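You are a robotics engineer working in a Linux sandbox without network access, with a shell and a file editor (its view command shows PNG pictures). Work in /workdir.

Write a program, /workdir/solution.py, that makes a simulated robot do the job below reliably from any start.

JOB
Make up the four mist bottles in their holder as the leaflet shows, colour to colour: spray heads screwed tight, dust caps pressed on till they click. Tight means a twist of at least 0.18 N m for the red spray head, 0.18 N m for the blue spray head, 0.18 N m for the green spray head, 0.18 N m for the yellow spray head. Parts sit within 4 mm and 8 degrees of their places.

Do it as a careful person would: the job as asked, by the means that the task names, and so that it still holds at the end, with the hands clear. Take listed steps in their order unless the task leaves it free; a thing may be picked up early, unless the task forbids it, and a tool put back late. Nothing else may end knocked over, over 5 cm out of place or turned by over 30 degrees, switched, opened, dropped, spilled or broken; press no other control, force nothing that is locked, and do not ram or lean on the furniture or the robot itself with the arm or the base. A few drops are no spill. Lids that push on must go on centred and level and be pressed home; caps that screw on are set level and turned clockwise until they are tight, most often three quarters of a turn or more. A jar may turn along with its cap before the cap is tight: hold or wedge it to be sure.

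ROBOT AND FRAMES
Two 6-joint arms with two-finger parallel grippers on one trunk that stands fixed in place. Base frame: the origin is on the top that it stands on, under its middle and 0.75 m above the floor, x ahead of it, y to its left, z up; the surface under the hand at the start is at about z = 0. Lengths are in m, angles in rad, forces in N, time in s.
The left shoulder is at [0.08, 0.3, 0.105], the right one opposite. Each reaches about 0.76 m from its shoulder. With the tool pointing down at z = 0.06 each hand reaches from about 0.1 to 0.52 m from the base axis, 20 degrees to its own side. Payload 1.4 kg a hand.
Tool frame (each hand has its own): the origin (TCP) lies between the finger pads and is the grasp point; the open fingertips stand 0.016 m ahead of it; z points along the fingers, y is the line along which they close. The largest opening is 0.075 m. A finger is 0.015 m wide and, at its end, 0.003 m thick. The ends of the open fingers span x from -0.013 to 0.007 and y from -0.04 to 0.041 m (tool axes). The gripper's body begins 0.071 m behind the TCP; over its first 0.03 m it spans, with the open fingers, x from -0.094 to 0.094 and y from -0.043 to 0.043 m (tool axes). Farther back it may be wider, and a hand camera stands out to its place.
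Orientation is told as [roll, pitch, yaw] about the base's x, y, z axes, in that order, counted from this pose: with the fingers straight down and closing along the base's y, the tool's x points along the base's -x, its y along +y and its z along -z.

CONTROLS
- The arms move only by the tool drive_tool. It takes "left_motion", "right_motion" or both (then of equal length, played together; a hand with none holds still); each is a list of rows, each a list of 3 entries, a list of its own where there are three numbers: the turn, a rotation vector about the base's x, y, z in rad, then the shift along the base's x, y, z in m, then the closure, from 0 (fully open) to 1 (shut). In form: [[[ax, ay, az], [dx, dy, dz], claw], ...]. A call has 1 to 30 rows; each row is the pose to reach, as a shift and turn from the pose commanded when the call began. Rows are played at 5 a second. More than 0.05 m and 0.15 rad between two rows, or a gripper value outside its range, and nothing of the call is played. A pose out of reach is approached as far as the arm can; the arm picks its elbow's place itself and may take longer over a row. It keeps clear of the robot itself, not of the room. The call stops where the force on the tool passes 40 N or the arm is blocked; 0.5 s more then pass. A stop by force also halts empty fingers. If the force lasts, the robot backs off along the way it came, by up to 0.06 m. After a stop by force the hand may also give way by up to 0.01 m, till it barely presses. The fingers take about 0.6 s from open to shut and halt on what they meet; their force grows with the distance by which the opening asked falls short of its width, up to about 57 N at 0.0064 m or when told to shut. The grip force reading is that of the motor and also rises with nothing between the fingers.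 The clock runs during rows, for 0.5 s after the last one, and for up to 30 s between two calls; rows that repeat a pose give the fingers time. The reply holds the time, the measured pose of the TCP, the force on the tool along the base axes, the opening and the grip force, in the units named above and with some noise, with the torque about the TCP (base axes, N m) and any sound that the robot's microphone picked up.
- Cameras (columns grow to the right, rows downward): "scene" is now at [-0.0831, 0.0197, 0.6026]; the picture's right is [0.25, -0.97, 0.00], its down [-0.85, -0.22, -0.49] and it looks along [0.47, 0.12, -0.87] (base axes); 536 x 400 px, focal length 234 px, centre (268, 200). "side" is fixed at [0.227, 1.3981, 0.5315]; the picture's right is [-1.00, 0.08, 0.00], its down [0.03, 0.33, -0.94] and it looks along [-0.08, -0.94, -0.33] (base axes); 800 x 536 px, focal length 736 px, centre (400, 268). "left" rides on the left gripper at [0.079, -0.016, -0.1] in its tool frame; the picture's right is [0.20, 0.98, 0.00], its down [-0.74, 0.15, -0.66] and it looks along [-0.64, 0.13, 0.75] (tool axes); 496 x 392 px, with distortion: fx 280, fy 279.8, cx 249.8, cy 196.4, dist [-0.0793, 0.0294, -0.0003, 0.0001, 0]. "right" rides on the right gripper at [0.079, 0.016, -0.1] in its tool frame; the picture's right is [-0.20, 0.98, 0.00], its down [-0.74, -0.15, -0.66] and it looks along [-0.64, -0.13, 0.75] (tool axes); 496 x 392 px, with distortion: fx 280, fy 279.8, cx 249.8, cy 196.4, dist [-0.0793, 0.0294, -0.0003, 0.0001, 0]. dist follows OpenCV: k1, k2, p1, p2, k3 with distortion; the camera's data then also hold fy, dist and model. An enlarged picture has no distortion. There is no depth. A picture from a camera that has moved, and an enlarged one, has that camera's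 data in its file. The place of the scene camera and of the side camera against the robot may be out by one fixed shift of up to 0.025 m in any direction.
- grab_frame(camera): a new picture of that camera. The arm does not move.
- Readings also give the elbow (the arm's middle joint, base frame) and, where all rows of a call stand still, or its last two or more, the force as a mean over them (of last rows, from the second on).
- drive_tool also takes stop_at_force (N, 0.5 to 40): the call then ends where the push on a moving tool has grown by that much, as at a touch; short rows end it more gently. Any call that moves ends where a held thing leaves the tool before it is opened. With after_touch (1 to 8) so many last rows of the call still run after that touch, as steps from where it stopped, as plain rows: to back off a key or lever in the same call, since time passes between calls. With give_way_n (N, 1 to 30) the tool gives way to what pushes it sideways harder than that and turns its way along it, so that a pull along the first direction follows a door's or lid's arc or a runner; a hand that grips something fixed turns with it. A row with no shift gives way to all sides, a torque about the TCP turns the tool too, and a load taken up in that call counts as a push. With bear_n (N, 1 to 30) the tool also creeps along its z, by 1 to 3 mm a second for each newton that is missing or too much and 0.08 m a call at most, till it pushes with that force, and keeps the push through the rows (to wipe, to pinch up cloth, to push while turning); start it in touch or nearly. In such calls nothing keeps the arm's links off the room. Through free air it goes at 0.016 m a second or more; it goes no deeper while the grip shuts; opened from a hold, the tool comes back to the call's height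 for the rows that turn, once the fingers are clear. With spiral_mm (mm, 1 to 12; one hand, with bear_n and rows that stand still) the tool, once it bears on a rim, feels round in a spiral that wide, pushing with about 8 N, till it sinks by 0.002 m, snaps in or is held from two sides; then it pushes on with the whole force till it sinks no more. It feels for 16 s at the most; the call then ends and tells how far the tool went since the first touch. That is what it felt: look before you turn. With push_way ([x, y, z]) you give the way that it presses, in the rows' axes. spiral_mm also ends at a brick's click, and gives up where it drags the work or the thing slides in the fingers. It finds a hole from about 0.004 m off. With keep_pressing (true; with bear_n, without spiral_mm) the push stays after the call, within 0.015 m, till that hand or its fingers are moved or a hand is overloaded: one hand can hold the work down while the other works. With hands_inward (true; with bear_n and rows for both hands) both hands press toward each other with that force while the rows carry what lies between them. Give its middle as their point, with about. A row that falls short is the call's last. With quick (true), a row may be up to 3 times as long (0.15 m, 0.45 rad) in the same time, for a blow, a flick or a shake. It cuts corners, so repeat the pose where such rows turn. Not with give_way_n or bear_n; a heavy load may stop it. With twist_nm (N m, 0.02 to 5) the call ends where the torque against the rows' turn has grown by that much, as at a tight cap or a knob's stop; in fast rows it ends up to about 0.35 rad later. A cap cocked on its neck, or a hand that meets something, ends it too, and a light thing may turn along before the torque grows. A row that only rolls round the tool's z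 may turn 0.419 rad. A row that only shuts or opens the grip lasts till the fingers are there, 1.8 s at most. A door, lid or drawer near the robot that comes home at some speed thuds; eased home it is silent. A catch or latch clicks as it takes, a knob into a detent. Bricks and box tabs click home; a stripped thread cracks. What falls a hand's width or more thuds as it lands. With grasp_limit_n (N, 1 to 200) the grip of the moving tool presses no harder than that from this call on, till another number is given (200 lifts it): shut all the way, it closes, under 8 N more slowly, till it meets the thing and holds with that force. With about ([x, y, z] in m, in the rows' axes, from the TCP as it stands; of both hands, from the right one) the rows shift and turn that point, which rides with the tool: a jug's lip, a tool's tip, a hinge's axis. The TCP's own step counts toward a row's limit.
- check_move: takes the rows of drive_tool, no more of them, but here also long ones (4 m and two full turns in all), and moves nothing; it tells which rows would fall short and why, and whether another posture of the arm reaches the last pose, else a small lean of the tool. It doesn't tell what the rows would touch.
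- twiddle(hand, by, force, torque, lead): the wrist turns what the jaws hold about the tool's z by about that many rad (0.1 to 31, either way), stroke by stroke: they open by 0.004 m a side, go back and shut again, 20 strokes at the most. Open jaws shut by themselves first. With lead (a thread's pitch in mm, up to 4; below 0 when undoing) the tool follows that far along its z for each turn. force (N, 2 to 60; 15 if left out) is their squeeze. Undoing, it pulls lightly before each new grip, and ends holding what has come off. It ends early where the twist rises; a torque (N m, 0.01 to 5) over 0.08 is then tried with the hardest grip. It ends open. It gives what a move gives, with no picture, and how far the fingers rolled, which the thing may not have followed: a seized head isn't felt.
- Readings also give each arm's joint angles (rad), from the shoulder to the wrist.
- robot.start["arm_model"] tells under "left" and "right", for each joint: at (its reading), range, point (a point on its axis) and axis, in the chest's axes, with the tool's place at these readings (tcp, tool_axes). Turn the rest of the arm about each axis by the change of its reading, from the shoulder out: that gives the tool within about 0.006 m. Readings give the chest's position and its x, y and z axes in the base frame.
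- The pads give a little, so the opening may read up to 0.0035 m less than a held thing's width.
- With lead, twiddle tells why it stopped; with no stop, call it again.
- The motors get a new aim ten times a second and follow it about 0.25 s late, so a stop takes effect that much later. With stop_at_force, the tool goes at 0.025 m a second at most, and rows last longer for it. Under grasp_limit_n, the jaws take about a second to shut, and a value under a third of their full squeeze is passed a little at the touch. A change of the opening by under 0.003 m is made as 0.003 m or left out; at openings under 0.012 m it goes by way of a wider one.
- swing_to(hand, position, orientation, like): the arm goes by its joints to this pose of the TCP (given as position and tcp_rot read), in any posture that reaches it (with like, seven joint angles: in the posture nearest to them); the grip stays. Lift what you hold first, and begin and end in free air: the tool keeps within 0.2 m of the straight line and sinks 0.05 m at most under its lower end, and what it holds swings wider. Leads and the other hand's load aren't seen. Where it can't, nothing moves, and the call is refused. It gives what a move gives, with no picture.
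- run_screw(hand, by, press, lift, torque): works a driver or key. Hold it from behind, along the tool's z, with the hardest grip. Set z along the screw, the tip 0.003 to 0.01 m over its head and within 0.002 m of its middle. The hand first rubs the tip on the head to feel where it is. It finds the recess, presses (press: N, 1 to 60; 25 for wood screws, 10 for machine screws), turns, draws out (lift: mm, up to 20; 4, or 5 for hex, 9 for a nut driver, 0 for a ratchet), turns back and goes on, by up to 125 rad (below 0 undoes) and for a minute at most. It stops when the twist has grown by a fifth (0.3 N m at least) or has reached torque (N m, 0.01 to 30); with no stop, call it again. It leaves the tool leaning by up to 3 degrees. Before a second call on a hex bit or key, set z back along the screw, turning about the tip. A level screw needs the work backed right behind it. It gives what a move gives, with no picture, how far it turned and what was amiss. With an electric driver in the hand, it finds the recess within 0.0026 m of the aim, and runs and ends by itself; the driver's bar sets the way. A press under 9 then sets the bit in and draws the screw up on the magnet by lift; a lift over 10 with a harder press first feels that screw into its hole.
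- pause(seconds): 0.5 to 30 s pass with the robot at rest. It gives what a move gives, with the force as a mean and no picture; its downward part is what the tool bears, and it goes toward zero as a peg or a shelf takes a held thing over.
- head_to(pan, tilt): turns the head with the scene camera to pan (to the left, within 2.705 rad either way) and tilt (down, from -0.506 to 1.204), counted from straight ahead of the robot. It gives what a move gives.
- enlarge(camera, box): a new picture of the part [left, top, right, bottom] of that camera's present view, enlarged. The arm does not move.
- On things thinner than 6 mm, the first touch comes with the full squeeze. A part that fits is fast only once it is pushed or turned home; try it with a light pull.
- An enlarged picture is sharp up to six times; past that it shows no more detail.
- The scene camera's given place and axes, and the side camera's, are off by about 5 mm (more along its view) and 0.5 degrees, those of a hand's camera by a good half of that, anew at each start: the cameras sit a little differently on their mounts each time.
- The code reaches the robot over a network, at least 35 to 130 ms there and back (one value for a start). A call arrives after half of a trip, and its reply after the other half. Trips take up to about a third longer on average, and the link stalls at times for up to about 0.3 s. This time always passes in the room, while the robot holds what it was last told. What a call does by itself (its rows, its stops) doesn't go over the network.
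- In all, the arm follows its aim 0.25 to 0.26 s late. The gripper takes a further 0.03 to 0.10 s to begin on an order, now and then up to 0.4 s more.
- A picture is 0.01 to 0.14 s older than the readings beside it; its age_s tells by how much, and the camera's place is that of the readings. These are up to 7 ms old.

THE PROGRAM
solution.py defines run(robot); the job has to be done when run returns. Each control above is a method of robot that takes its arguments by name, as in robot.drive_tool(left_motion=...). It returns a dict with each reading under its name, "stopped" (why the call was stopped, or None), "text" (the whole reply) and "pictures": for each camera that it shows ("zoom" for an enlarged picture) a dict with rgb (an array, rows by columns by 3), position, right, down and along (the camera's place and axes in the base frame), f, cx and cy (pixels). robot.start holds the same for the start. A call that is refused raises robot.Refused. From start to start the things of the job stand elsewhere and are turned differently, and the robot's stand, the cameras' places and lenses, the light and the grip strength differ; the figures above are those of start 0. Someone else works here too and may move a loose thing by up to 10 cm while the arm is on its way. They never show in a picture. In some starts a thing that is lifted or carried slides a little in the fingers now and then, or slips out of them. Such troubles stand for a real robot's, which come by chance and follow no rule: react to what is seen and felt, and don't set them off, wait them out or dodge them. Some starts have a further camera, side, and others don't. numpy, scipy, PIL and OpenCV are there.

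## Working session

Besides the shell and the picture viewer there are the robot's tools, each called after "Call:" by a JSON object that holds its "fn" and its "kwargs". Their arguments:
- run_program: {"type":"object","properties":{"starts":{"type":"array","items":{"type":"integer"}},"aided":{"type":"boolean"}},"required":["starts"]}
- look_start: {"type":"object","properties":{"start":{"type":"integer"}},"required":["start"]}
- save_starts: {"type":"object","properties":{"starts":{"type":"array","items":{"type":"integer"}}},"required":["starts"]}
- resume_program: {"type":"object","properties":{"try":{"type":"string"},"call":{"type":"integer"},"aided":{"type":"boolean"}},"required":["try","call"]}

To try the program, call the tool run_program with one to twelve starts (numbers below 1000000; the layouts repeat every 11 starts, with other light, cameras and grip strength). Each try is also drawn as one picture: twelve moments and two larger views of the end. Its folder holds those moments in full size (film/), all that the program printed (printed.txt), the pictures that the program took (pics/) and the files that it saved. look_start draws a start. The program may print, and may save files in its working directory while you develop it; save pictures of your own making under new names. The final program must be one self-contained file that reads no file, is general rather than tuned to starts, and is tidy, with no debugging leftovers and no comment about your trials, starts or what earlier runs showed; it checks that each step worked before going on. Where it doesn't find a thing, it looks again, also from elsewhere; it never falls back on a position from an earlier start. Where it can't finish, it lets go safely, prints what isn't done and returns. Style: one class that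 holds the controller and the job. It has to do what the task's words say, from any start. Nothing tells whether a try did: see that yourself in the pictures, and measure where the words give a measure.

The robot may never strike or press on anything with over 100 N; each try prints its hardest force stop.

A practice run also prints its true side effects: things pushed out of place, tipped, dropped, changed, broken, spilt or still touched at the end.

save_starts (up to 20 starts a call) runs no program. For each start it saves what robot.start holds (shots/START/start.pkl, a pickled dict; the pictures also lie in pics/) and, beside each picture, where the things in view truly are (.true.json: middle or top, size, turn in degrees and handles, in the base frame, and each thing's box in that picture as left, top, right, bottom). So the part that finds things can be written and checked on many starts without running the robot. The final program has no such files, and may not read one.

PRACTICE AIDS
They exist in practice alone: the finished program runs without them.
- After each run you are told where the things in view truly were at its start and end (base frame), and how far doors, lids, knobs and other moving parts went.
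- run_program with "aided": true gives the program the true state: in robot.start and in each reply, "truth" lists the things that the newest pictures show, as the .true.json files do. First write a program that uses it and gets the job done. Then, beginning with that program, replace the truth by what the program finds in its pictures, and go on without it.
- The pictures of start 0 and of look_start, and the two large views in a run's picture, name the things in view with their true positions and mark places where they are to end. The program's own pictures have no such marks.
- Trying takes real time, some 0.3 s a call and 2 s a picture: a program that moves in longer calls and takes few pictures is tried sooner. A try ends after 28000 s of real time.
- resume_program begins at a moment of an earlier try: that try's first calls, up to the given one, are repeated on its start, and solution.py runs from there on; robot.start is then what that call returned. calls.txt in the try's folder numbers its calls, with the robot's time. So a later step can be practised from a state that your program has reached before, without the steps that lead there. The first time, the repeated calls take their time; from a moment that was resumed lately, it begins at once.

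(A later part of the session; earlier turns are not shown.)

```bash
cd /workdir; cat src/e_plan.py src/f_move.py
```

```text
    # ------------------------------------------------------------ planning

    def world(self, arm, ignored=None, parked=True):
        """What an arm has to keep clear of, with the other arm parked or where it is."""
        skipped = [each for each in (arm, arm.held, ignored) if each]
        return obstacles([body for body in self.bodies(parked) if body[0] not in skipped]
                         + [(None, OUT_OF_BOUNDS, pose())])

    def room(self, arm, joints):
        return joint_room(joints - self.errors[arm.offsets])

    def rate(self, arm, tools, way, world):
        """Merits, from 0 (impossible) to 1, of tool poses that are reached along the tool and from above."""
        flat = tools.reshape(-1, 4, 4)
        merits = np.where((abs(flat[:, 2, 1]) < 0.45) & (flat[:, 2, 2] < 0.7), 1.0, 0.0)
        joints = np.zeros((5, len(flat), 6))
        for stage, (back, lift) in zip(joints, ((0, 0), (1, 0), (0, 1), (0.5, 0), (0, 0.5))):
            alive = merits > 0
            stage[alive] = solve_joints(arm.base, pose(lift * way.lift * Z) @ flat[alive] @ pose(-back * way.back * Z))
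            merits[alive] = np.minimum(merits[alive], (self.room(arm, stage[alive]) - 0.04) / 0.12)
        for stage, spare in zip(joints, (0.001, 0.004, 0.004, 0.001, 0.001)):
            alive = np.flatnonzero(merits > 0)
            for some in np.array_split(alive, len(alive) // 400 + 1) if len(alive) else ():
                room = clearance(arm, stage[some], way.opening, world, enough=0.007 + spare)
                merits[some] = np.minimum(merits[some], (room - spare) / 0.007)
        alive = merits > 0
        merits[alive] *= 1 - 0.04 * abs(joints[0, alive, 4:]).sum(1)
        return merits.clip(0).reshape(tools.shape[:-2])

    def grip_merits(self, thing, frames, way, ignored=None):
        """Merits by frame, arm, spin and grip."""
        tools = spun(np.array(frames))[:, :, None] @ way.grips
        return np.stack([self.rate(arm, tools, way, self.world(arm, ignored)) for arm in self.arms], axis=1)

    def free_rests(self, thing, arms):
        """Batches of rest poses on clear table, the handiest for these arms first."""
        spots = np.array(list(itertools.product(np.arange(0.1, 0.55, 0.045), np.arange(-0.63, 0.64, 0.045), [0.03])))
        world = obstacles([body for body in self.bodies(parked=True) if body[0] is not thing])
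        room = distances(carry(world.inverse, spots), world.sizes[:, None]).min(0)
        awkward = sum(abs(np.linalg.norm((spots - arm.base)[:, :2], axis=1) - 0.3) for arm in arms)
        awkward += self.random.uniform(0, 0.06, len(spots)) - room.clip(0, 0.1)
        spots = spots[np.argsort(awkward)][room[np.argsort(awkward)] > thing.form.radius + 0.025]
        rests = [SPINS[:1] @ rest if is_upright(rest) else SPINS[::3] @ rest
                 for rest in RESTS[thing.kind][:2 if thing.kind == "bottle" else 1]]
        for first in range(0, min(len(spots), 24), 3):
            yield (pose(spots[first:first + 3] * (1, 1, 0))[:, None] @ np.vstack(rests)).reshape(-1, 4, 4)

    def plan_relay(self, thing, first, last):
        """A rest on the table between a first and a last grip, whose merits are given by arm and grip."""
        best = Record(merit=0, frame=None, merits=None)
        arms = [self.arms[merits.max(1).argmax()] for merits in (first, last)]
        for tried, rests in enumerate(self.free_rests(thing, arms)):
            merits = self.grip_merits(thing, rests, STYLES[thing.kind], thing).max(2)
            down, up = (np.minimum(merits, ends).max((1, 2)) for ends in (first, last))
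            index = np.argmax(np.minimum(down, up) + 0.1 * (down + up))
            if min(down[index], up[index]) > best.merit:
                best = Record(merit=min(down[index], up[index]), frame=rests[index], merits=merits[index])
            if best.merit > min(first.max(), last.max(), 0.6) * (0.9 - 0.1 * tried):
                break
        return best

    def plan_pick(self, thing, goal):
        """The arm, the grip's number and the tool's pose on the thing, for the goal or for a relay."""
        way, frame = STYLES[thing.kind], self.frame(thing)
        here, there = self.grip_merits(thing, [frame, goal], way, thing)
        onward = there.max(1)
        direct = np.minimum(here.max(1), onward).max()
        if direct < 0.15 and min(here.max(), onward.max()) > direct + 0.05:
            relay = self.plan_relay(thing, here.max(1), onward)
            onward = relay.merits if relay.merit > direct + 0.05 else onward
        both = np.minimum(here, onward[:, None])
        if both.max() <= 0:
            raise RuntimeError(f"no grip takes the {thing.name} to its place")
        score = np.sqrt(both) + 0.2 * (here + onward[:, None]) - way.dislike
        score += self.random.uniform(0, min(0.12 * thing.tries, 0.4), score.shape)
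        arm, spin, grip = np.unravel_index(np.where(both > 0, score, -1).argmax(), score.shape)
        return self.arms[arm], grip, inverse(frame) @ spun(frame)[spin] @ way.grips[grip]

    def plan_place(self, arm, goal):
        """The best turn about its axis in which the held thing can be put at a goal, and its merit."""
        frames = spun(goal)
        merits = self.rate(arm, frames @ inverse(arm.held.local), STYLES[arm.held.kind], self.world(arm))
        steady = merits + 0.1 * (np.roll(merits, 1) + np.roll(merits, -1)) * (merits > 0)
        index = np.argmax(steady * self.random.uniform(1 - min(0.15 * arm.held.tries, 0.5), 1, len(merits)))
        return inverse(goal) @ frames[index], merits[index]

    def plan_strokes(self, head):
        """The arm, the grip and the clockwise run of angles in which a head can be turned farthest."""
        way, plans = STYLES["screw"], []
        frames = [pose(self.frame(head.parent)[:3, 3] + height * Z) for height in (HEAD_HOME, head.local[2, 3])]
        for arm, merits in zip(self.arms, self.grip_merits(head, frames, way, head).min(0)):
            for grip, column, dislike in zip(way.grips, merits.T, way.dislike):
                run = longest_run(column > 0.1)[:23]
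                if len(run) > 2:
                    angles = np.unwrap(run * math.tau / len(SPINS))[::-1]
                    plans.append((math.log(len(run) - 1) - 6 * dislike, arm, grip, angles))
        if not plans:
            raise RuntimeError(f"no hand can turn the {head.name}")
        return max(plans, key=lambda plan: plan[0] + self.random.uniform(0, 0.1 * head.tries))[1:]

    def viewpoint(self, arm, target, ranges, owner=None, used=(), along=None, margin=0.02):
        """A posture, unlike the used ones, in which the hand's camera sees a point, best from along an axis."""
        cameras = (pose(target) @ SPINS[::2, None, None, None] @ turn(1, np.array([0.15, 0.5, 0.85, 1.2]))[:, None, None]
                   @ DOWN @ SPINS[::3, None] @ pose(-np.outer(ranges, Z)) @ turn(0, -0.2)).reshape(-1, 4, 4)
        joints = solve_joints(arm.base, cameras @ inverse(CAMERA_MOUNTS[arm.name]))
        eyes, joints = (each[self.room(arm, joints) > 0.15] for each in (cameras[:, :3, 3], joints))
        planes = np.concatenate([form.planes @ inverse(frame) for other, form, frame in self.bodies()
                                 if other is None or other not in (arm, arm.held, owner)])
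        score = self.random.uniform(0, 0.2, len(joints)) - 0.15 * np.linalg.norm(joints - arm.joints, axis=1)
        if len(used):
            score += 0.6 * np.linalg.norm(joints[:, None] - used, axis=2).min(1).clip(0, 2.2)
        if along is not None:
            score += 2 * abs(unit(eyes - target) @ along)
        world = self.world(arm, parked=False)
        for some in np.array_split(np.argsort(-score), len(score) // 60 + 1) if len(score) else ():
            good = (pierce(planes, target, eyes[some]).min(1) > 1) & (
                clearance(arm, joints[some], arm.gap, world, arm.held, margin) >= margin)
            if good.any():
                return joints[some[good.argmax()]]
        return None

    def route(self, arm, goal):
        """Postures between which straight joint moves are clear, from a roadmap that is checked as it is used."""
        world, ends = self.world(arm, parked=False), np.array([self.true_joints(arm), goal])
        at_ends = clearance(arm, ends, arm.gap, world, arm.held) - 0.001
        least_room = min(0.04, self.room(arm, ends).min() - 0.005)

        def free(joints, margin):
            needed = (at_ends + 0.04 * abs(joints[:, None] - ends).max(2)).min(1).clip(None, margin)
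            return (self.room(arm, joints) > least_room) & (clearance(arm, joints, arm.gap, world, arm.held) >= needed)

        if free(joint_line(*ends, 0.025), 0.025).all():
            return [goal]
        line = np.linspace(*ends, 5)
        raised = np.vstack([line + rise * np.array(way) for rise in (0.12, 0.3, 0.6)
                            for way in ((0, -1, 0, 0, 0, 0), (0, -1, 0, 0.8, 0, 0), (0, -1, 0.8, 0, 0, 0))])
        for margin, count in ((0.025, 60), (0.015, 200), (0.006, 300)):
            around = np.vstack([line, raised, [PARK] * 8])[self.random.integers(len(raised) + 13, size=count)]
            nodes = np.vstack([raised, PARK, around + self.random.normal(0, 0.3, (count, 6))])
            nodes = np.vstack([ends, nodes[free(nodes, margin)]])
            costs = np.linalg.norm((nodes[:, None] - nodes) * (1.5, 1.5, 1.2, 1, 1, 0.7), axis=2) + 0.3
            checked = set()
            for _ in range(count):
                before = dijkstra(costs, indices=1, return_predecessors=True)[1]
                if before[0] < 0:
                    break
                path = [0]
                while path[-1] != 1:
                    path.append(before[path[-1]])
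                for a, b in zip(path, path[1:]):
                    if (a, b) not in checked and not free(joint_line(nodes[a], nodes[b], 0.025), margin).all():
                        costs[a, b] = costs[b, a] = 0
                        break
                    checked.add((a, b))
                else:
                    return nodes[path[1:]]
        raise RuntimeError(f"the {arm.name} arm finds no clear way")

    # ------------------------------------------------------------ moving

    def follow(self, arm, postures, pace=1.0, touching=False, **stops):
        """Drives through true postures and gives the reason if that was stopped.

        In free air the rows count from where the arm is, in touch from where it was last sent.
        """
        postures = np.array(postures)
        if np.isnan(postures).any():
            raise RuntimeError(f"the {arm.name} arm does not reach")
        aims = postures - self.joint_errors(arm, postures - self.joint_errors(arm, postures))
        aims = np.vstack([arm.aim if touching else arm.joints, aims])
        aims = np.vstack([joint_line(a, b, 0.02) for a, b in zip(aims, aims[1:])])
        change = np.diff(tool_pose(arm.base, aims), axis=0)
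        effort = np.max([np.linalg.norm(change[:, :3, 3], axis=1) / 0.04, abs(np.diff(aims, axis=0)).max(1) / 0.14,
                         np.linalg.norm(change[:, :3, :3], axis=(1, 2)) / math.sqrt(2) / 0.125], axis=0)
        effort = np.r_[0, np.cumsum(effort + 1e-9)] / pace
        marks = np.r_[np.linspace(0, effort[-1], math.ceil(effort[-1]) + 1), effort[-1]]
        aims = np.array([np.interp(marks, effort, column) for column in aims.T]).T
        for first in range(0, len(aims) - 1, 28):
            start, *poses = tool_pose(arm.base, aims[first:first + 29])
            rows = [[step[3:].tolist(), step[:3].tolist(), arm.claw] for step in (between(start, end) for end in poses)]
            reply = self.note(self.robot.drive_tool(**{arm.name + "_motion": rows}, **stops))
            arm.aim = arm.joints if reply["stopped"] else aims[-1]
            if reply["stopped"]:
                return reply["stopped"]
        return None

    def move(self, arm, postures, pace=1.0, touching=False):
        stopped = self.follow(arm, postures, pace, touching)
        if stopped:
            raise RuntimeError(stopped)

    def travel(self, arm, goal):
        """Goes round everything to a posture."""
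        if np.isnan(goal).any():
            raise RuntimeError(f"the {arm.name} arm does not reach")
        for posture in self.route(arm, goal):
            self.move(arm, [posture])
            if np.linalg.norm(between(self.frame(arm), tool_pose(arm.base, posture))[:3]) > 0.03:
                raise RuntimeError(f"the {arm.name} arm fell short")

    def slide(self, arm, goal, pace=0.5, touching=False):
        """Takes the tool to a pose in a straight line."""
        start = self.frame(arm)
        step = between(start, goal)
        count = math.ceil(max(np.linalg.norm(step[:3]) / 0.012, np.linalg.norm(step[3:]) / 0.1, 1))
        poses = np.array([nudged(start, step * (index + 1) / count) for index in range(count)])
        self.move(arm, solve_joints(arm.base, poses), pace, touching)

    def settle(self, arm, goal, within=0.0007, point=np.zeros(3), rounds=4):
        """Slides to a pose and works off what the soft joints leave at a point of the tool."""
        for _ in range(rounds):
            frame = self.frame(arm)
            miss = lever(frame[:3, :3] @ point) @ between(frame, goal)
            if np.linalg.norm(miss[:3]) < within and np.linalg.norm(miss[3:]) < 0.02:
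                break
            self.slide(arm, goal, 0.4)

    def pushing(self, arm, tools, force):
        """Postures to aim for so that the soft arm presses down at these poses."""
        joints = solve_joints(arm.base, tools)
        return np.array([posture - force * jacobian(frames, frames[6, :3, 3])[2] / STIFFNESS
                         for posture, frames in zip(joints, link_frames(arm.base, joints))])

    def set_jaws(self, arm, gap, force=20):
        if gap == 0 or abs(arm.gap - gap) > 0.002:
            arm.claw = float(np.clip(1 - gap / 0.075, 0, 1))
            self.note(self.robot.drive_tool(**{arm.name + "_motion": [[[0, 0, 0], [0, 0, 0], arm.claw]]},
                                            grasp_limit_n=force))

    def park(self, arm, swing=0.0):
        posture = PARK + np.r_[swing * arm.side, np.zeros(5)]
        if abs(self.true_joints(arm) - posture).max() > 0.15:
            self.travel(arm, posture)

    def other(self, arm):
        return self.arms[arm is self.arms[0]]

    def reach(self, arm, tool):
        """Takes a hand to a pose, with the other one out of the way."""
        self.park(self.other(arm))
        self.travel(arm, solve_joints(arm.base, tool))
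```

```bash
cd /workdir/dev; cat fake.py tools.py lay.py ov.py; ls ../runs; ls ../runs/023_start44; cat ../runs/023_start44/log.txt | cut -c1-220
```

```text
"""kinematic fake robot that replays start pictures (crop+resize for zoom)"""
from tools import *
class Fake:
    Refused=ValueError
    def __init__(s,st):
        s.start=st;s.st={k:v for k,v in st.items() if k!='pictures'};s._n=0;s.st['stopped']=None;s.st['text']='';s.rows=0
    def head_to(s,pan,tilt): s._n+=1;return dict(s.st)
    def enlarge(s,camera,box):
        s._n+=1;p=s.start['pictures'][camera];H,W=p['rgb'].shape[:2];l,t,r,b=box;k=W/(r-l)
        return {'pictures':{'zoom':dict(p,rgb=cv2.resize(p['rgb'][t:b,l:r],(W,H),interpolation=cv2.INTER_CUBIC),f=p['f']*k,cx=(p['cx']-l)*k,cy=(p['cy']-t)*k)}}
    def drive_tool(s,**kw):
        s._n+=1
        for h,side in(('left',1),('right',-1)):
            if h+'_motion' in kw:
                T=pose(s.st[h+'_position'],Rotation.from_euler('xyz',s.st[h+'_tcp_rot']).as_matrix())@DOWN;P=T
                for a,d,c in kw[h+'_motion']:
                    N=nudged(T,np.r_[d,a]);e=between(P,N);assert np.linalg.norm(e[:3])<.05 and np.linalg.norm(e[3:])<.15,e;P=N;s.rows+=1
                q=solve_joints(np.array([.06,.3*side,.105]),P)
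                s.st[h+'_position']=P[:3,3].tolist();s.st[h+'_tcp_rot']=Rotation.from_matrix((P@DOWN)[:3,:3]).as_euler('xyz').tolist()
                s.st[h+'_joint angles']=[-side*q[0],q[1],0,q[2],q[3],math.pi/2-side*q[4],-side*q[5]];s.st[h+'_finger_gap']=.075*(1-c);s.st['time_s']+=.5+.2*len(kw[h+'_motion'])
        return dict(s.st)
import pickle, numpy as np, cv2, math, json, glob, time
from types import SimpleNamespace as NS
import core as C
from core import *
np.set_printoptions(precision=3,suppress=True,linewidth=180)
LEN={'bottle':.135,'tube':.132,'head':.044,'cap':.030,'holder':.039}
def kindof(t):
    n=t['name']
    for k in ('holder','bottle','tube','head','cap'):
        if k in n: return k,(n.split()[0] if n.split()[0] in COLOURS else None)
def tframe(t):
    k,_=kindof(t);return pose(t['centre'])@turn(2,math.radians(t['yaw']))@turn(0,math.radians(t['tilt']))@pose((0,0,-LEN[k]/2))
def start(s): return pickle.load(open(f'/workdir/shots/{s}/start.pkl','rb'))
def draw(view,results,scale=1,img=None):
    im=np.clip(view.rgb,0,255).astype(np.uint8).copy()
    if scale!=1: im=cv2.resize(im,None,fx=scale,fy=scale,interpolation=cv2.INTER_CUBIC)
    for name,r in results:
        if r is None: continue
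        px=(r.pixels if hasattr(r,'pixels') else project(view,carry(r.frame,r.edges[:,:3])))
        for p,g in zip((px+0.5)*scale-0.5,r.good):
            cv2.circle(im,(int(round(p[0]*4)),int(round(p[1]*4))),4,(0,255,0) if g>.5 else (255,0,255),-1,cv2.LINE_AA,2)
        p=px.mean(0)*scale;cv2.putText(im,f'{name} {r.quality:.2f}',(int(p[0])+8,int(p[1])),0,.38,(0,255,255),1)
    return im
def sheet(ims,n,path='/tmp/a.png',w=None,h=None):
    w=w or max(i.shape[1] for i in ims);h=h or max(i.shape[0] for i in ims);o=[]
    for im in ims:
        c=np.zeros((h,w,3),np.uint8);a=im[:h,max(0,(im.shape[1]-w)//2):][:,:w];c[:a.shape[0],:a.shape[1]]=a;o.append(c)
    while len(o)%n:o.append(o[0]*0)
    cv2.imwrite(path,np.vstack([np.hstack(o[k:k+n]) for k in range(0,len(o),n)])[...,::-1])
def undist(p):
    if 'dist' not in p or p['dist'] is None: return p
    K=np.array([[p['f'],0,p['cx']-.5],[0,p['fy'],p['cy']-.5],[0,0,1]]);K2=K.copy();K2[1,1]=p['f']
    return dict(p,rgb=cv2.undistort(p['rgb'],K,np.array(p['dist']),None,K2))
def rackframe(L):
    T=np.array([t['centre'] for t in L if 'tube' in t['name']]);c=T.mean(0);d=np.linalg.svd((T-c)[:,:2])[2][0]
    return pose((c[0],c[1],0))@turn(2,math.atan2(d[1],d[0]))
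def fromtruth(job,L,sig=(.0005,.0005,.0003,.005,.005,.01)):
    out={}
    for t in L:
        k,c=kindof(t);th=job.add_thing(k,c);job.put(th,None,tframe(t),sig);th.truth=tframe(t)
    th=job.add_thing('rack',None);job.put(th,None,rackframe(L),sig);th.truth=th.local.copy()
import pickle, json, glob, numpy as np
def layout(s):
    seen={}
    for f in glob.glob(f'/workdir/shots/{s}/pics/*.true.json'):
        for t in json.load(open(f))['things']:
            seen[(t['name'],tuple(t['centre']))]=t
    return [seen[k] for k in sorted(seen)]
if __name__=='__main__':
    import cv2
    ims=[]
    COL={'red':(0,0,220),'blue':(220,80,0),'green':(0,160,0),'yellow':(0,190,220)}
    for s in range(11):
        k=330;im=np.full((280,580,3),255,np.uint8)
        P=lambda x,y:(int((0.93-y)*k),int((0.72-x)*k))
        for y in(.3,-.3):
            cv2.circle(im,P(.06,y),int(.05*k),(0,0,0),1);cv2.circle(im,P(.06,y),int(.345*k),(200,200,200),1);cv2.circle(im,P(.06,y),int(.6*k),(220,220,220),1)
        cv2.circle(im,P(0,0),int(.03*k),(0,0,0),-1)
        L=layout(s)
        for t in L:
            c=np.array(t['centre']);n=t['name'];col=COL.get(n.split()[0],(90,90,90));a=np.radians(t['yaw'])
            if 'holder' in n:
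                u=np.array([np.cos(a),np.sin(a)]);v=np.array([-u[1],u[0]])
                cv2.polylines(im,[np.array([P(*(c[:2]+i*.156*u+j*.036*v)) for i,j in((1,1),(1,-1),(-1,-1),(-1,1))])],True,col,1)
                for i,cc in enumerate(['red','blue','green','yellow']):cv2.circle(im,P(*(c[:2]+(-.117+.078*i)*u)),int(.026*k),COL[cc],1)
            elif 'bottle' in n and t['tilt']<45: cv2.circle(im,P(*c[:2]),int(.023*k),col,-1)
            elif 'tube' in n: cv2.circle(im,P(*c[:2]),3,col,-1)
            else:
                u=np.array([np.cos(a-np.pi/2),np.sin(a-np.pi/2)]);l=.0675 if 'bottle' in n else .015
                cv2.line(im,P(*(c[:2]-u*l)),P(*(c[:2]+u*l)),col,14 if 'bottle' in n else 7 if 'head' in n else 4);cv2.line(im,P(*c[:2]),P(*(c[:2]+u*(l+.025))),(0,0,0),1)
        cv2.putText(im,f'{s} n={len(L)}',(5,20),0,.6,(0,0,0));cv2.rectangle(im,(0,0),(579,279),(0,0,0));ims.append(im)
    ims.append(ims[0]*0+255)
    cv2.imwrite('/tmp/g.png',np.vstack([np.hstack(ims[i*3:i*3+3]) for i in range(4)]))
import sys,glob,cv2,numpy as np
def go(specs,n=4,w=420):
    ims=[]
    for sp in specs:
        run,ids=sp.split(':');d=sorted(glob.glob(f'/workdir/runs/{run}' if '_' in run else f'/workdir/runs/*_start{run}'))[-1]
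        for i in ids.split(','):
            a,_,b=i.partition('-')
            for k in range(int(a),int(b or a)+1):
                im=cv2.imread(f'{d}/ov/{k:04d}.jpg') if glob.glob(f'{d}/ov/{k:04d}.jpg') else None
                if im is not None: ims.append(cv2.resize(im,(w,int(w*.77)),interpolation=cv2.INTER_AREA))
    n=min(n,len(ims))
    while len(ims)%n:ims.append(ims[0]*0)
    cv2.imwrite('/tmp/a.png',np.vstack([np.hstack(ims[k:k+n]) for k in range(0,len(ims),n)]))
a=sys.argv[1:];n=4;w=420
if a[0].isdigit(): n=int(a.pop(0));w=520 if n<=3 else 420 if n==4 else 330
go(a,n,w)
002_start8
003_start9
004_start4
005_start4
006_start4
007_start4
008_start4
009_start4
010_start4
011_start4
012_start4
013_start4
014_start4
015_start4
016_start4
017_start4
018_start4
019_start4
020_start4
022_start32
022_start35
022_start39
023_start44
023_start45
023_start46
023_start49
calls.txt
ck
film
film.png
log.txt
ov
pics
printed.txt
solution.py
[3 10s]  survey
[5 12s]   turn_head 0.7 0.95
[7 13s]   turn_head -0.7 0.95
[9 15s]   turn_head 0 0.95
[11 17s]   find_large bottle holder [scene,scene,scene]
[12 17s]    adopt scene bottle holder [333.4 136.7   0. ] ?
[12 17s]      adopted #12 q0.96 [331.4 136.1  -0. ]  E[10.4 -4.9 -0.5] 180d
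[12 17s]    flip bottle holder
[12 17s]   find_large leaflet [scene,scene,scene]
[13 17s]    adopt scene leaflet [513.7 121.6   0. ] ?
[13 17s]      adopted #13 q0.93 [510.1 120.2   0.1] 
[13 17s]   find_large tube rack [scene,scene,scene]
[14 17s]    adopt scene tube rack [ 443.4 -247.3    0. ] ?
[14 17s]      adopted #14 q0.87 [ 437.8 -236.6    0.3] 
[14 17s]   turn_head 0 0.95
[17 21s]   adopt scene red dust cap [ 230.5 -396.2   11.7] ?
[17 21s]     adopted #17 q0.94 [ 231.  -395.1   11.7]  E[ 1.9 -2.5 -0.3] 0d
[18 21s]   adopt scene red spray head [409.1 -36.4  18.9] ?
[18 21s]     adopted #18 q0.92 [413.7 -37.6  18.9]  E[ 6.6 -0.6 -0.2] 0d
[22 21s]   adopt scene blue dust cap [ 335.6 -340.5   11.7] ?
[22 21s]     adopted #22 q0.94 [ 331.6 -344.8   11.7]  E[ 2.9 -2.4 -0.3] 0d
[22 21s]   flip blue dust cap
[24 21s]   adopt scene green spray head [195.7  44.6  18.9] ?
[24 21s]     adopted #24 q0.84 [202.7  44.1  19. ]  E[ 5.4 -1.8 -0.2] 0d
[24 21s]   adopt scene green dust cap [261.6 -80.2  11.7] ?
[24 21s]     adopted #24 q0.91 [261.7 -80.2  11.8]  E[ 4.7 -2.5 -0.2] 1d
[26 21s]   adopt scene yellow spray head [ 143.4 -118.1   18.9] ?
[26 21s]     adopted #26 q0.91 [ 146.5 -120.7   18.9]  E[ 5.4 -3.7 -0.2] 1d
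[26 21s]   adopt scene yellow dust cap [185.6 -88.9  11.7] ?
[26 21s]     adopted #26 q0.84 [181.8 -88.7  11.7] 
[27 21s]   adopt scene yellow mist bottle [202.4 253.3   0. ] ?
[27 21s]     adopted #27 q0.83 [218.1 262.6   0.3]  E[ 9.3  0.3 -0.2] 0d
[27 21s]   turn_head -0.7 0.95
[30 40s]   adopt scene red mist bottle [112.8 118.9   0. ] ?
[30 40s]     adopted #30 q0.86 [129.4 120.7   0.3]  E[  8.7 -12.3  -0.2] 1d
[32 40s]   turn_head 0.7 0.95
[37 47s]   adopt scene green mist bottle [114.5 398.4   0. ] ?
[37 47s]     adopted #37 q0.88 [123.8 404.9   0.4]  E[ 3.   4.5 -0.2] 0d
[39 56s]   turn_head 0.7 0.95
[41 57s]   turn_head -0.7 0.95
[43 59s]   turn_head 0 0.95
[45 61s]   turn_head 0 0.95
[48 62s]   adopt scene blue spray head [ 180.6 -412.    18.9] ?
[48 62s]     adopted #48 q0.94 [ 169.  -404.    18.9]  E[ 7.5 -4.7 -0. ] 0d
[48 62s]   turn_head -0.7 0.95
[51 66s]   turn_head 0.7 0.95
[56 78s]   turn_head 0.7 0.95
[58 79s]   turn_head -0.7 0.95
[60 81s]   turn_head 0 0.95
[62 83s]   turn_head 0 0.95
[66 84s]   turn_head -0.7 0.95
[69 88s]   turn_head 0.7 0.95
[74 97s]  calibrate left
[74 97s]   park left
[74 97s]  calibrate right
[74 97s]   route right [0.79, -0.09, 1.92, 1.13, -0.43, -0.35]
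[74 97s]     -> 1 legs cpu 0.0
[76 102s]   see#76 right f262 0.3s rhe:0.98/2 ghe:0.93/1 gca:0.92/8 yca:0.97/3 ho:0.85/6 ~rbo:0.54/4 ~gbo:0.06/1 ybo:0.78/4 le:0.77/5 | 
[76 102s]   route right [0.48, -0.39, 2.18, 0.98, -0.39, 1.88]
[76 102s]     -> 1 legs cpu 0.0
[78 107s]   see#78 right f262 0.2s rhe:0.93/6 ghe:0.90/3 yhe:0.91/1 gca:0.92/1 yca:0.94/10 ho:0.92/7 ~le:0.57/19 | 
[78 107s]   route right [1.3, -0.54, 2.04, 1.18, 0.01, 0.82]
[78 107s]     -> 1 legs cpu 0.0
[80 111s]   see#80 right f262 0.4s rhe:0.86/3 ghe:0.94/10 yhe:0.92/9 gca:0.92/4 yca:0.91/3 ho:0.84/1 rbo:0.84/8 gbo:0.82/2 ybo:0.78/2 ra:0.99/4 tu:0.86/1 tu:0.89/1 tu:0.95/1 le:0.88/4 | 
[81 111s]   route right [-0.45, -0.54, 2.13, 1.3, -0.03, 1.55]
[81 111s]     -> 1 legs cpu 0.0
[83 117s]   see#83 right f262 0.1s bhe:0.93/19 rca:0.91/4 bca:0.95/2 | 
[83 117s]   park right
[83 117s]    route right [0.0, -0.9, 2.0, -0.2, 0.0, 0.0]
[83 117s]      -> 2 legs cpu 0.1
[85 124s]    * leaflet [521.  131.4  -0.2] sense 0.0 on None
[85 124s]    * bottle holder [338.2 145.4  -0.6] sense 2.6 on None E[17.2  4.5 -1.1] 1d
[85 124s]    * tube rack [ 452.6 -233.1    0.3] sense 0.0 on None
[85 124s]    * red mist bottle [134.4 135.3   0.4] sense 0.0 on None E[14.2  2.1 -0.1] 0d
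[85 124s]    * blue mist bottle UNKNOWN
[85 124s]    * green mist bottle [132.7 405.1   0.5] sense 0.0 on None E[12.2  5.1  0. ] 0d
[85 124s]    * yellow mist bottle [223.6 266.7   0.2] sense 0.0 on None E[14.7  4.6 -0.3] 0d
[85 124s]    * red spray head [425.4 -34.2  18.1] sense 0.0 on None E[18.4  2.5 -1.1] 0d
[85 124s]    * blue spray head [ 176.7 -399.    18.9] sense 0.0 on None E[15.1  0.1 -0. ] 1d
[85 124s]    * green spray head [212.3  46.9  18.9] sense 0.0 on None E[14.9  1.  -0.1] 0d
[85 124s]    * yellow spray head [ 156.7 -117.5   19. ] sense 0.0 on None E[15.6 -0.5 -0.3] 1d
[85 124s]    * red dust cap [ 245.1 -392.3   11.8] sense 0.4 on None E[16.1  0.4 -0.2] 0d
[85 124s]    * blue dust cap [ 325.8 -319.5   11.9] sense 0.2 on None E[16.5  0.  -0.2] 180d
[85 124s]    * green dust cap [272.2 -77.2  11.6] sense 0.5 on None E[15.2  0.5 -0.4] 1d
[85 124s]    * yellow dust cap [191.9 -85.2  11.7] sense 0.0 on None
[85 124s]    * dip tube [ 483.  -297.8   11.5] sense 0.0 on tube rack E[18.   0.8  0.5] 0d
[85 124s]    * dip tube [ 463.2 -254.7   11.4] sense 0.0 on tube rack E[17.9  1.4  0.4] 0d
[85 124s]    * dip tube [ 443.3 -211.2   11.5] sense 0.0 on tube rack E[18.1  0.7  0.5] 0d
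[85 124s]    * dip tube [ 422.2 -167.8   11.2] sense 0.0 on tube rack E[18.   1.2  0.2] 0d
[85 124s]    * left off [0. 0. 0. 0. 0. 0.] sag [ 0.  3.  5.  5. 15.  5.] mount [0. 0. 0. 0. 0. 0.]
[85 124s]    * right off [  8.8 -21.8 -12.2 -62.5  28.1  58.3] sag [ 0.   2.7  3.9 12.7 17.   4.9] mount [-1.5  2.   8.1 -0.1 -3.5 -0.7]
[85 124s]    * scene [14.7  9.2 -8.5  2.3  3.1 -8.1  3.9 -4.3 -1.5]
[85 124s]  real 138.4575924873352 cpu 39.227659011
```

View /workdir/start0/pics/000_scene.png

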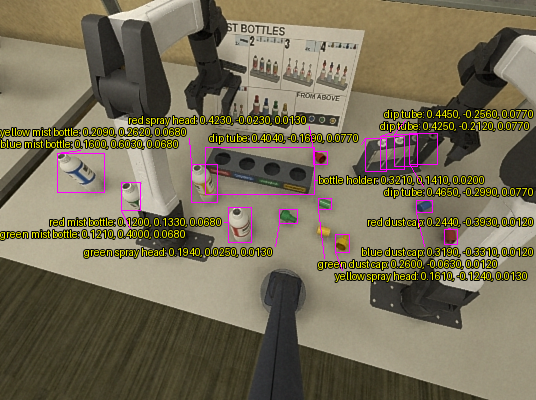

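View /workdir/start0/pics/000_side.png

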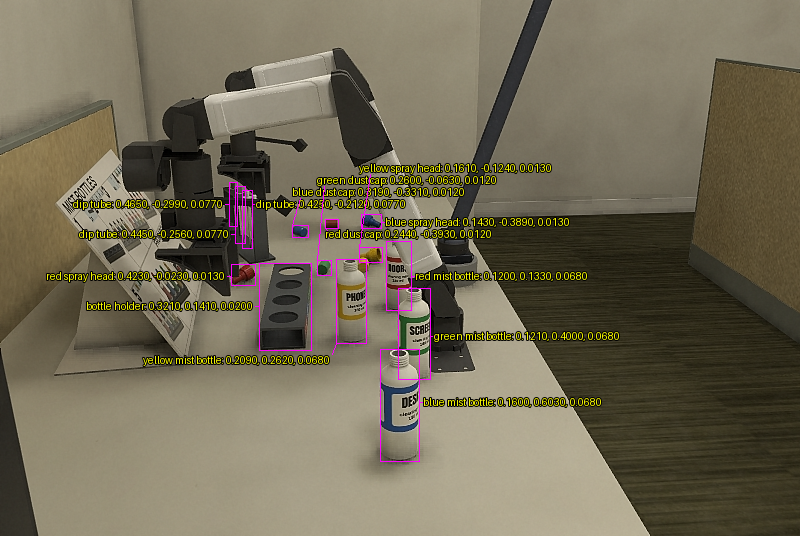

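```bash
cd /workdir/runs; ls 023_start44/pics | head -20; ls 023_start44/pics | wc -l; sed -n 70,90p 023_start44/calls.txt | cut -c1-200; cat 023_start44/pics/076*.json | head -60 | tr -d ' \n' | cut -c1-1500; echo; for s in 45 46 49; do grep -E "see#|\* (left|right|scene|bottle holder|red spray)" 023_start$s/log.txt | cut -c1-230; done
```

```text
000_left.json
000_left.png
000_right.json
000_right.png
000_scene.json
000_scene.png
000_side.json
000_side.png
007_zoom.json
007_zoom.png
010_zoom.json
010_zoom.png
012_zoom.json
012_zoom.png
013_zoom.json
013_zoom.png
014_zoom.json
014_zoom.png
015_zoom.json
015_zoom.png
108
70 91.3 s enlarge
71 91.5 s enlarge
72 94.8 s drive_tool
73 96.7 s drive_tool
74 101.7 s drive_tool
75 101.9 s enlarge
76 107.1 s drive_tool
77 107.3 s enlarge
78 111.4 s drive_tool
79 111.6 s enlarge
80 112.2 s enlarge
81 117.2 s drive_tool
82 117.3 s enlarge
83 120.9 s drive_tool
84 123.6 s drive_tool
{"position":[-0.0706,-0.0002,0.6122],"right":[-0.0014,-1.0,0.0],"down":[-0.8128,0.0012,-0.5826],"along":[0.5826,-0.0008,-0.8128],"f":1333.5,"cx":1408.3,"cy":-120.5,"age_s":0.052}

[73 84s]   see#73 left f262 0.4s ~rhe:0.17/0 ghe:0.97/1 yhe:0.87/3 ho:0.90/4 rbo:0.89/6 gbo:0.88/4 ra:0.94/3 tu:0.68/19 tu:0.58/6 tu:0.78/4 tu:0.92/4 le:0.87/13 | 
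[75 89s]   see#75 left f262 0.1s bbo:0.84/9 gbo:0.90/6 ybo:0.97/2 le:0.99/1 | 
[77 95s]   see#77 left f262 0.5s rhe:0.75/4 bhe:0.70/1 yhe:0.97/1 rca:0.71/1 ho:0.73/6 rbo:0.86/6 gbo:0.89/3 ybo:0.72/2 ra:0.96/1 tu:0.72/1 tu:0.71/3 tu:0.74/1 le:0.60/25 | 
[81 102s]   see#81 left f262 0.3s rhe:0.90/3 bhe:0.83/7 ghe:0.89/3 rca:0.99/4 bca:0.94/6 gca:0.98/0 ho:0.92/2 rbo:0.87/4 ra:0.97/4 tu:0.69/1 tu:0.76/2 tu:0.98/3 | 
[84 113s]   see#84 right f262 0.3s rhe:0.96/5 yhe:0.95/5 rca:0.96/8 bca:0.98/1 gca:0.91/4 ra:0.92/3 ~tu:0.67/37 tu:0.92/10 tu:0.94/7 tu:0.89/11 | 
[88 121s]   see#88 right f262 0.3s ghe:0.91/10 ho:0.88/16 ~rbo:0.39/6 bbo:0.64/9 gbo:0.74/1 ybo:0.83/1 le:0.92/15 | 
[91 127s]   see#91 right f262 0.4s rhe:0.97/23 ghe:0.95/22 ~yhe:0.88/29 rca:0.88/10 ~bca:0.92/34 gca:0.90/4 ho:0.98/5 ra:0.73/3 ~tu:0.60/28 tu:0.76/2 tu:0.71/3 ~tu:0.41/1 le:0.63/11 | 
[94 134s]   see#94 right f262 0.2s ghe:0.71/10 ~gca:0.00/0 ho:0.84/5 rbo:0.96/6 gbo:0.92/2 | 
[95 140s]    * bottle holder [ 277.  -163.3   -0.8] sense 3.1 on None E[-4.8  3.7 -1.3] 1d
[95 140s]    * red spray head [ 254.5 -477.3   19.2] sense 0.0 on None E[-5.4  0.5 -0. ] 0d
[95 140s]    * left off [ -3.5 -18.6  15.5  -3.5 -16.9 -17.5] sag [0.  2.1 3.7 5.9 0.3 5. ] mount [-1.8  5.4 -9.5  1.3  1.7  1.9]
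[95 140s]    * right off [-27.1 -21.7 -41.7  49.5 -29.4  61. ] sag [ 0.   7.   3.8  9.8 17.9  4.4] mount [-0.1 -3.8 -1.9  2.4  0.6  1.2]
[95 140s]    * scene [-21.8   9.4 -12.   -0.5  -5.5  -7.    4.8   4.5   6. ]
[75 93s]   see#75 left f262 0.2s ~ho:0.35/10 rbo:0.88/4 ybo:0.70/9 | 
[79 102s]   see#79 left f262 0.4s bhe:0.96/4 rca:0.99/3 bca:0.83/2 gca:0.94/0 yca:0.96/1 ho:0.81/5 rbo:0.85/2 bbo:0.94/3 ybo:0.90/6 ra:0.84/7 tu:0.87/1 tu:0.78/6 tu:0.76/18 tu:0.85/6 | 
[84 108s]   see#84 left f262 0.2s bca:0.72/5 ho:0.76/5 rbo:0.85/2 ybo:0.93/3 | 
[86 112s]   see#86 left f262 0.4s bhe:1.00/0 rca:0.99/0 gca:0.99/1 ho:0.96/3 rbo:0.85/6 bbo:0.87/3 ybo:0.90/1 ra:0.94/0 ~tu:0.43/1 tu:0.76/6 le:0.87/15 | 
[90 125s]   see#90 right f262 0.2s rca:0.79/2 bca:0.95/4 ho:0.82/18 rbo:0.74/1 ybo:0.82/10 ~le:0.85/28 | 
[95 136s]   see#95 right f262 0.1s bca:0.90/10 ho:0.95/0 rbo:0.81/4 bbo:0.86/1 ybo:0.88/1 | 
[99 146s]    * bottle holder [ 303.7 -234.5   -0.5] sense 1.1 on None E[18.6 -6.6 -1. ] 0d
[99 146s]    * red spray head UNKNOWN
[99 146s]    * left off [ -1.9  11.4 -41.8 -73.9  -7.  -35.1] sag [ 0.  -1.7  5.8 21.2 13.3  5.1] mount [-1.  -0.2 -2.1  1.3  3.7  3.2]
[99 146s]    * right off [-46.   50.  -40.7  -8.7 -33.5 -19.7] sag [ 0.  -1.2  2.7  9.1 14.5  4.9] mount [  3.4  -1.4 -10.4   2.5  -0.1  -2. ]
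[99 146s]    * scene [24.8 -6.9 -0.6  3.   0.4 12.9 10.9  2.1  7.1]
[63 80s]   see#63 right f262 0.3s rhe:0.96/2 bhe:0.96/0 yhe:0.94/2 rca:0.95/4 bca:0.93/2 gca:0.93/5 yca:0.90/0 ho:0.90/5 rbo:0.79/2 ~ra:0.61/12 tu:0.62/2 le:0.59/9 | 
[66 83s]   see#66 right f262 0.1s bhe:0.97/6 rca:0.96/0 gca:0.91/1 yca:0.95/1 ra:0.87/1 tu:0.98/1 tu:0.98/1 | 
[69 91s]   see#69 right f262 0.4s rhe:0.91/1 bhe:0.89/7 ghe:0.77/0 yhe:0.89/1 rca:0.89/2 bca:0.96/8 gca:0.93/1 yca:0.97/1 ho:0.90/5 ~rbo:0.51/3 ~gbo:0.05/0 ra:0.92/21 tu:0.84/1 tu:0.79/1 le:0.65/5 | 
[71 93s]   see#71 right f262 0.2s rhe:0.89/2 ghe:0.87/1 yhe:0.93/5 bca:0.96/8 gca:0.90/0 ho:0.91/2 bbo:0.82/4 le:0.78/4 | 
[73 101s]    * bottle holder [323.8 199.1  -0.9] sense 1.7 on None E[-0.3  4.2 -1.4] 0d
[73 101s]    * red spray head [441.5  41.   18.7] sense 0.0 on None E[ 0.   2.  -0.1] 1d
[73 101s]    * left off [0. 0. 0. 0. 0. 0.] sag [ 0.  3.  5.  5. 15.  5.] mount [0. 0. 0. 0. 0. 0.]
[73 101s]    * right off [  3.9   5.6 -26.3  20.1  27.9 -34.2] sag [ 0.   0.9  4.3 -1.  16.4  5. ] mount [-3.6 -0.2 -1.1  1.2 -0.5  0.7]
[73 101s]    * scene [  4.2 -14.4 -10.    1.1   0.4   0.5   5.1  -5.8   4.4]
```

```bash
cd /workdir/dev; cat cal4.py | head -80; cat fingercal.py | head -50
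```

```text
CAL={'left': {'off': [-0.0135, -0.03316, -0.00931, -0.03305, 0.00929, -0.04711], 'comp': [-0.0, 0.00273, 0.00496, -0.0087, 0.02368, 0.00841], 'cam': [-0.00199, -0.00044, -0.00522, 0.00403, 0.00511, -0.00092]}, 'right': {'off': [-0.00529, 0.01909, -0.05822, 0.04714, 0.02603, 0.00522], 'comp': [0.0, -0.00073, 0.00732, 0.00567, 0.00247, 0.0028], 'cam': [-0.00115, 0.00133, 0.01206, 0.00753, -0.01033, -0.00052]}}
CAMS={'scene': ([-0.0813, 0.0079, 0.6023], [[0.0998, -0.8713, 0.4805], [-0.995, -0.0874, 0.0482], [0.0, -0.4829, -0.8757]], 271.8, 268.0, 200.0, (400, 536)), 'right': ([0.0782, 0.0167, -0.0997], [[-0.203, -0.7392, -0.6423], [0.9791, -0.1533, -0.1332], [0.0, -0.6559, 0.7549]], 280.0, 249.8, 196.4, (392, 496)), 'left': ([0.0784, -0.0171, -0.1], [[0.2031, -0.7392, -0.6421], [0.9791, 0.1528, 0.1338], [-0.001, -0.656, 0.7549]], 280.0, 249.8, 196.4, (392, 496)), 'side': ([-0.7464, 0.8337, 0.5086], [[-0.6743, -0.1994, 0.711], [-0.7384, 0.1821, -0.6493], [0.0, -0.9628, -0.2701]], 736.3, 400.0, 268.0, (536, 800))}
from shapecal import *
import shapecal
ZS=[16,8,-2,-14,-28,-42]
def jaws(p,gap):
    n=len(ZS);back=p[:n]/1000;th=p[n:2*n]/1000;fr=p[2*n:3*n]/1000;zs=np.array(ZS)/1000.;zs[:5]=p[-5:]/1000;inn=p[3*n:4*n]/1000;S=[]
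    for s in(-1,1):
        sec=lambda i:list(itertools.product((back[i],fr[i]),(s*(gap/2+inn[i]),s*(gap/2+th[i])),(zs[i],)))
        S+=[solid(sec(i)+sec(i+1),DARK,0.003) for i in range(n-1)]
    f=shape(S);f.edges=f.edges[f.edges[:,2]>ZS[-1]/1000+.001];return f
D=[]
job=MistBottleJob(NS(start=start(0)))
def add(cam,p,gap,g):
    job.gains[cam]=white_balance(p['rgb']);v=job.as_view(cam,undist(p));v.pose=CAMERA_MOUNTS[cam];D.append(NS(v=v,gap=round(gap,4),g=(g,cam),cam=cam))
for s in range(31):
    st=start(s)
    for cam in('left','right'): add(cam,st['pictures'][cam],.075,s)
for run,g in(('022_start32',32),('022_start39',39),('006_start4',4)):
    for cam,tag,s,p,T in pickle.load(open(f'/workdir/runs/{run}/views.pkl','rb')):
        if (tag=='fingers' or tag.startswith('gap')) and s[cam+'_finger_gap']>.012: add(cam,p,s[cam+'_finger_gap'],g)
p0=np.r_[np.interp(ZS,[-55,-40,-25,-10,16],[-94,-61,-42,-29,-8]),np.interp(ZS,[-55,-40,-25,-10,16],[33,20,12,7,3]),[6.5]*6,[.3]*6,15,11.3,1.2,-11,-25];p0[:24]=[-6.1,-7.7,-17.2,-28,-40.4,-51,2.9,3.25,5.15,7.2,12.2,17.1,4.8,5.2,5.2,5,5.6,5.4,.2,-.15,0,.65,1.5,2.2];sg=np.r_[[5]*6,[2]*6,[1.5]*6,[1]*6,1,2,2,2,2];p=p0.copy()
sig=np.array([.0016,.0016,.0033,.003,.003,.003]);groups=sorted({d.g for d in D});M={g:np.zeros(6) for g in groups}
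for it in range(9):
    cache={};key=lambda e:np.c_[e[:,:3],abs(e[:,3:6])*.001];blocks={g:[np.zeros((6+len(p),)*2),np.zeros(6+len(p))] for g in groups};Q=[];ims=[]
    for d in D:
        if d.gap not in cache:
            form=jaws(p,d.gap);dX=[]
            for j in range(len(p)):
                q=p.copy();q[j]+=.003;e=jaws(q,d.gap).edges;idx=cKDTree(key(e)).query(key(form.edges))[1];x=(e[idx,:3]-form.edges[:,:3])/.003;x[np.linalg.norm(x,axis=1)>.003]=0;dX.append(x)
            cache[d.gap]=form,np.array(dX),cKDTree(key(form.edges))
        form,dX,tree=cache[d.gap];cam=CAMERA_MOUNTS[d.cam];rows=-lever(-cam[:3,3])@twice(cam[:3,:3]);doubt=rows@np.diag(sig**2)@rows.T
        if it<2:
            r=fit(d.v,form,None,pose(),doubt,NONE);M[d.g]=np.linalg.solve(rows,r.step)
        F=nudged(pose(),rows@M[d.g]);e=outline(d.v,form,F,NONE);px,nr,pull=trace(d.v,e,F);off,cl=find_edges(d.v,None,e,px,nr,np.full(len(px),3+8*.6**it))
        w=cl/(1+(off/(1+5*.5**it))**2)**2/.5**2*min(1,60/len(px));J=np.c_[pull@rows,np.einsum('jnk,nk->nj',dX[:,tree.query(key(e))[1]],pull[:,:3])]
        blocks[d.g][0]+=(J.T*w)@J;blocks[d.g][1]+=(J.T*w)@off;good=cl*np.exp(-.5*off**2);Q.append(good.mean())
        if it==8 and (d.g[0] in(0,1) or d.g[0]==32 and d.v.f>300):ims.append(draw(d.v,[('',NS(pixels=px,good=good,quality=good.mean()))]))
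    A=np.diag(1/sg**2);b=(p0-p)/sg**2
    for g,(H,h) in blocks.items():
        H[:6,:6]+=np.diag(1/sig**2);h[:6]-=M[g]/sig**2;K=np.linalg.solve(H[:6,:6],H[:6,6:]).T;A+=H[6:,6:]-K@H[:6,6:];b+=h[6:]-K@h[:6]
    dp=np.linalg.solve(A,b);p+=dp
    for g,(H,h) in blocks.items():M[g]=M[g]+np.linalg.solve(H[:6,:6],h[:6]-H[:6,6:]@dp)
    print(np.mean(Q).round(3),p.round(2))
print(np.sqrt(np.diag(np.linalg.inv(A))).round(2))
for cam in('left','right'):
    m=np.array([M[g] for g in groups if g[1]==cam])*1e3;print(cam,m.mean(0),m.std(0))
for g in groups:
    if g[0] in(4,32,39):print(g,M[g]*1e3)
sheet(ims,4,w=496,h=392)
```

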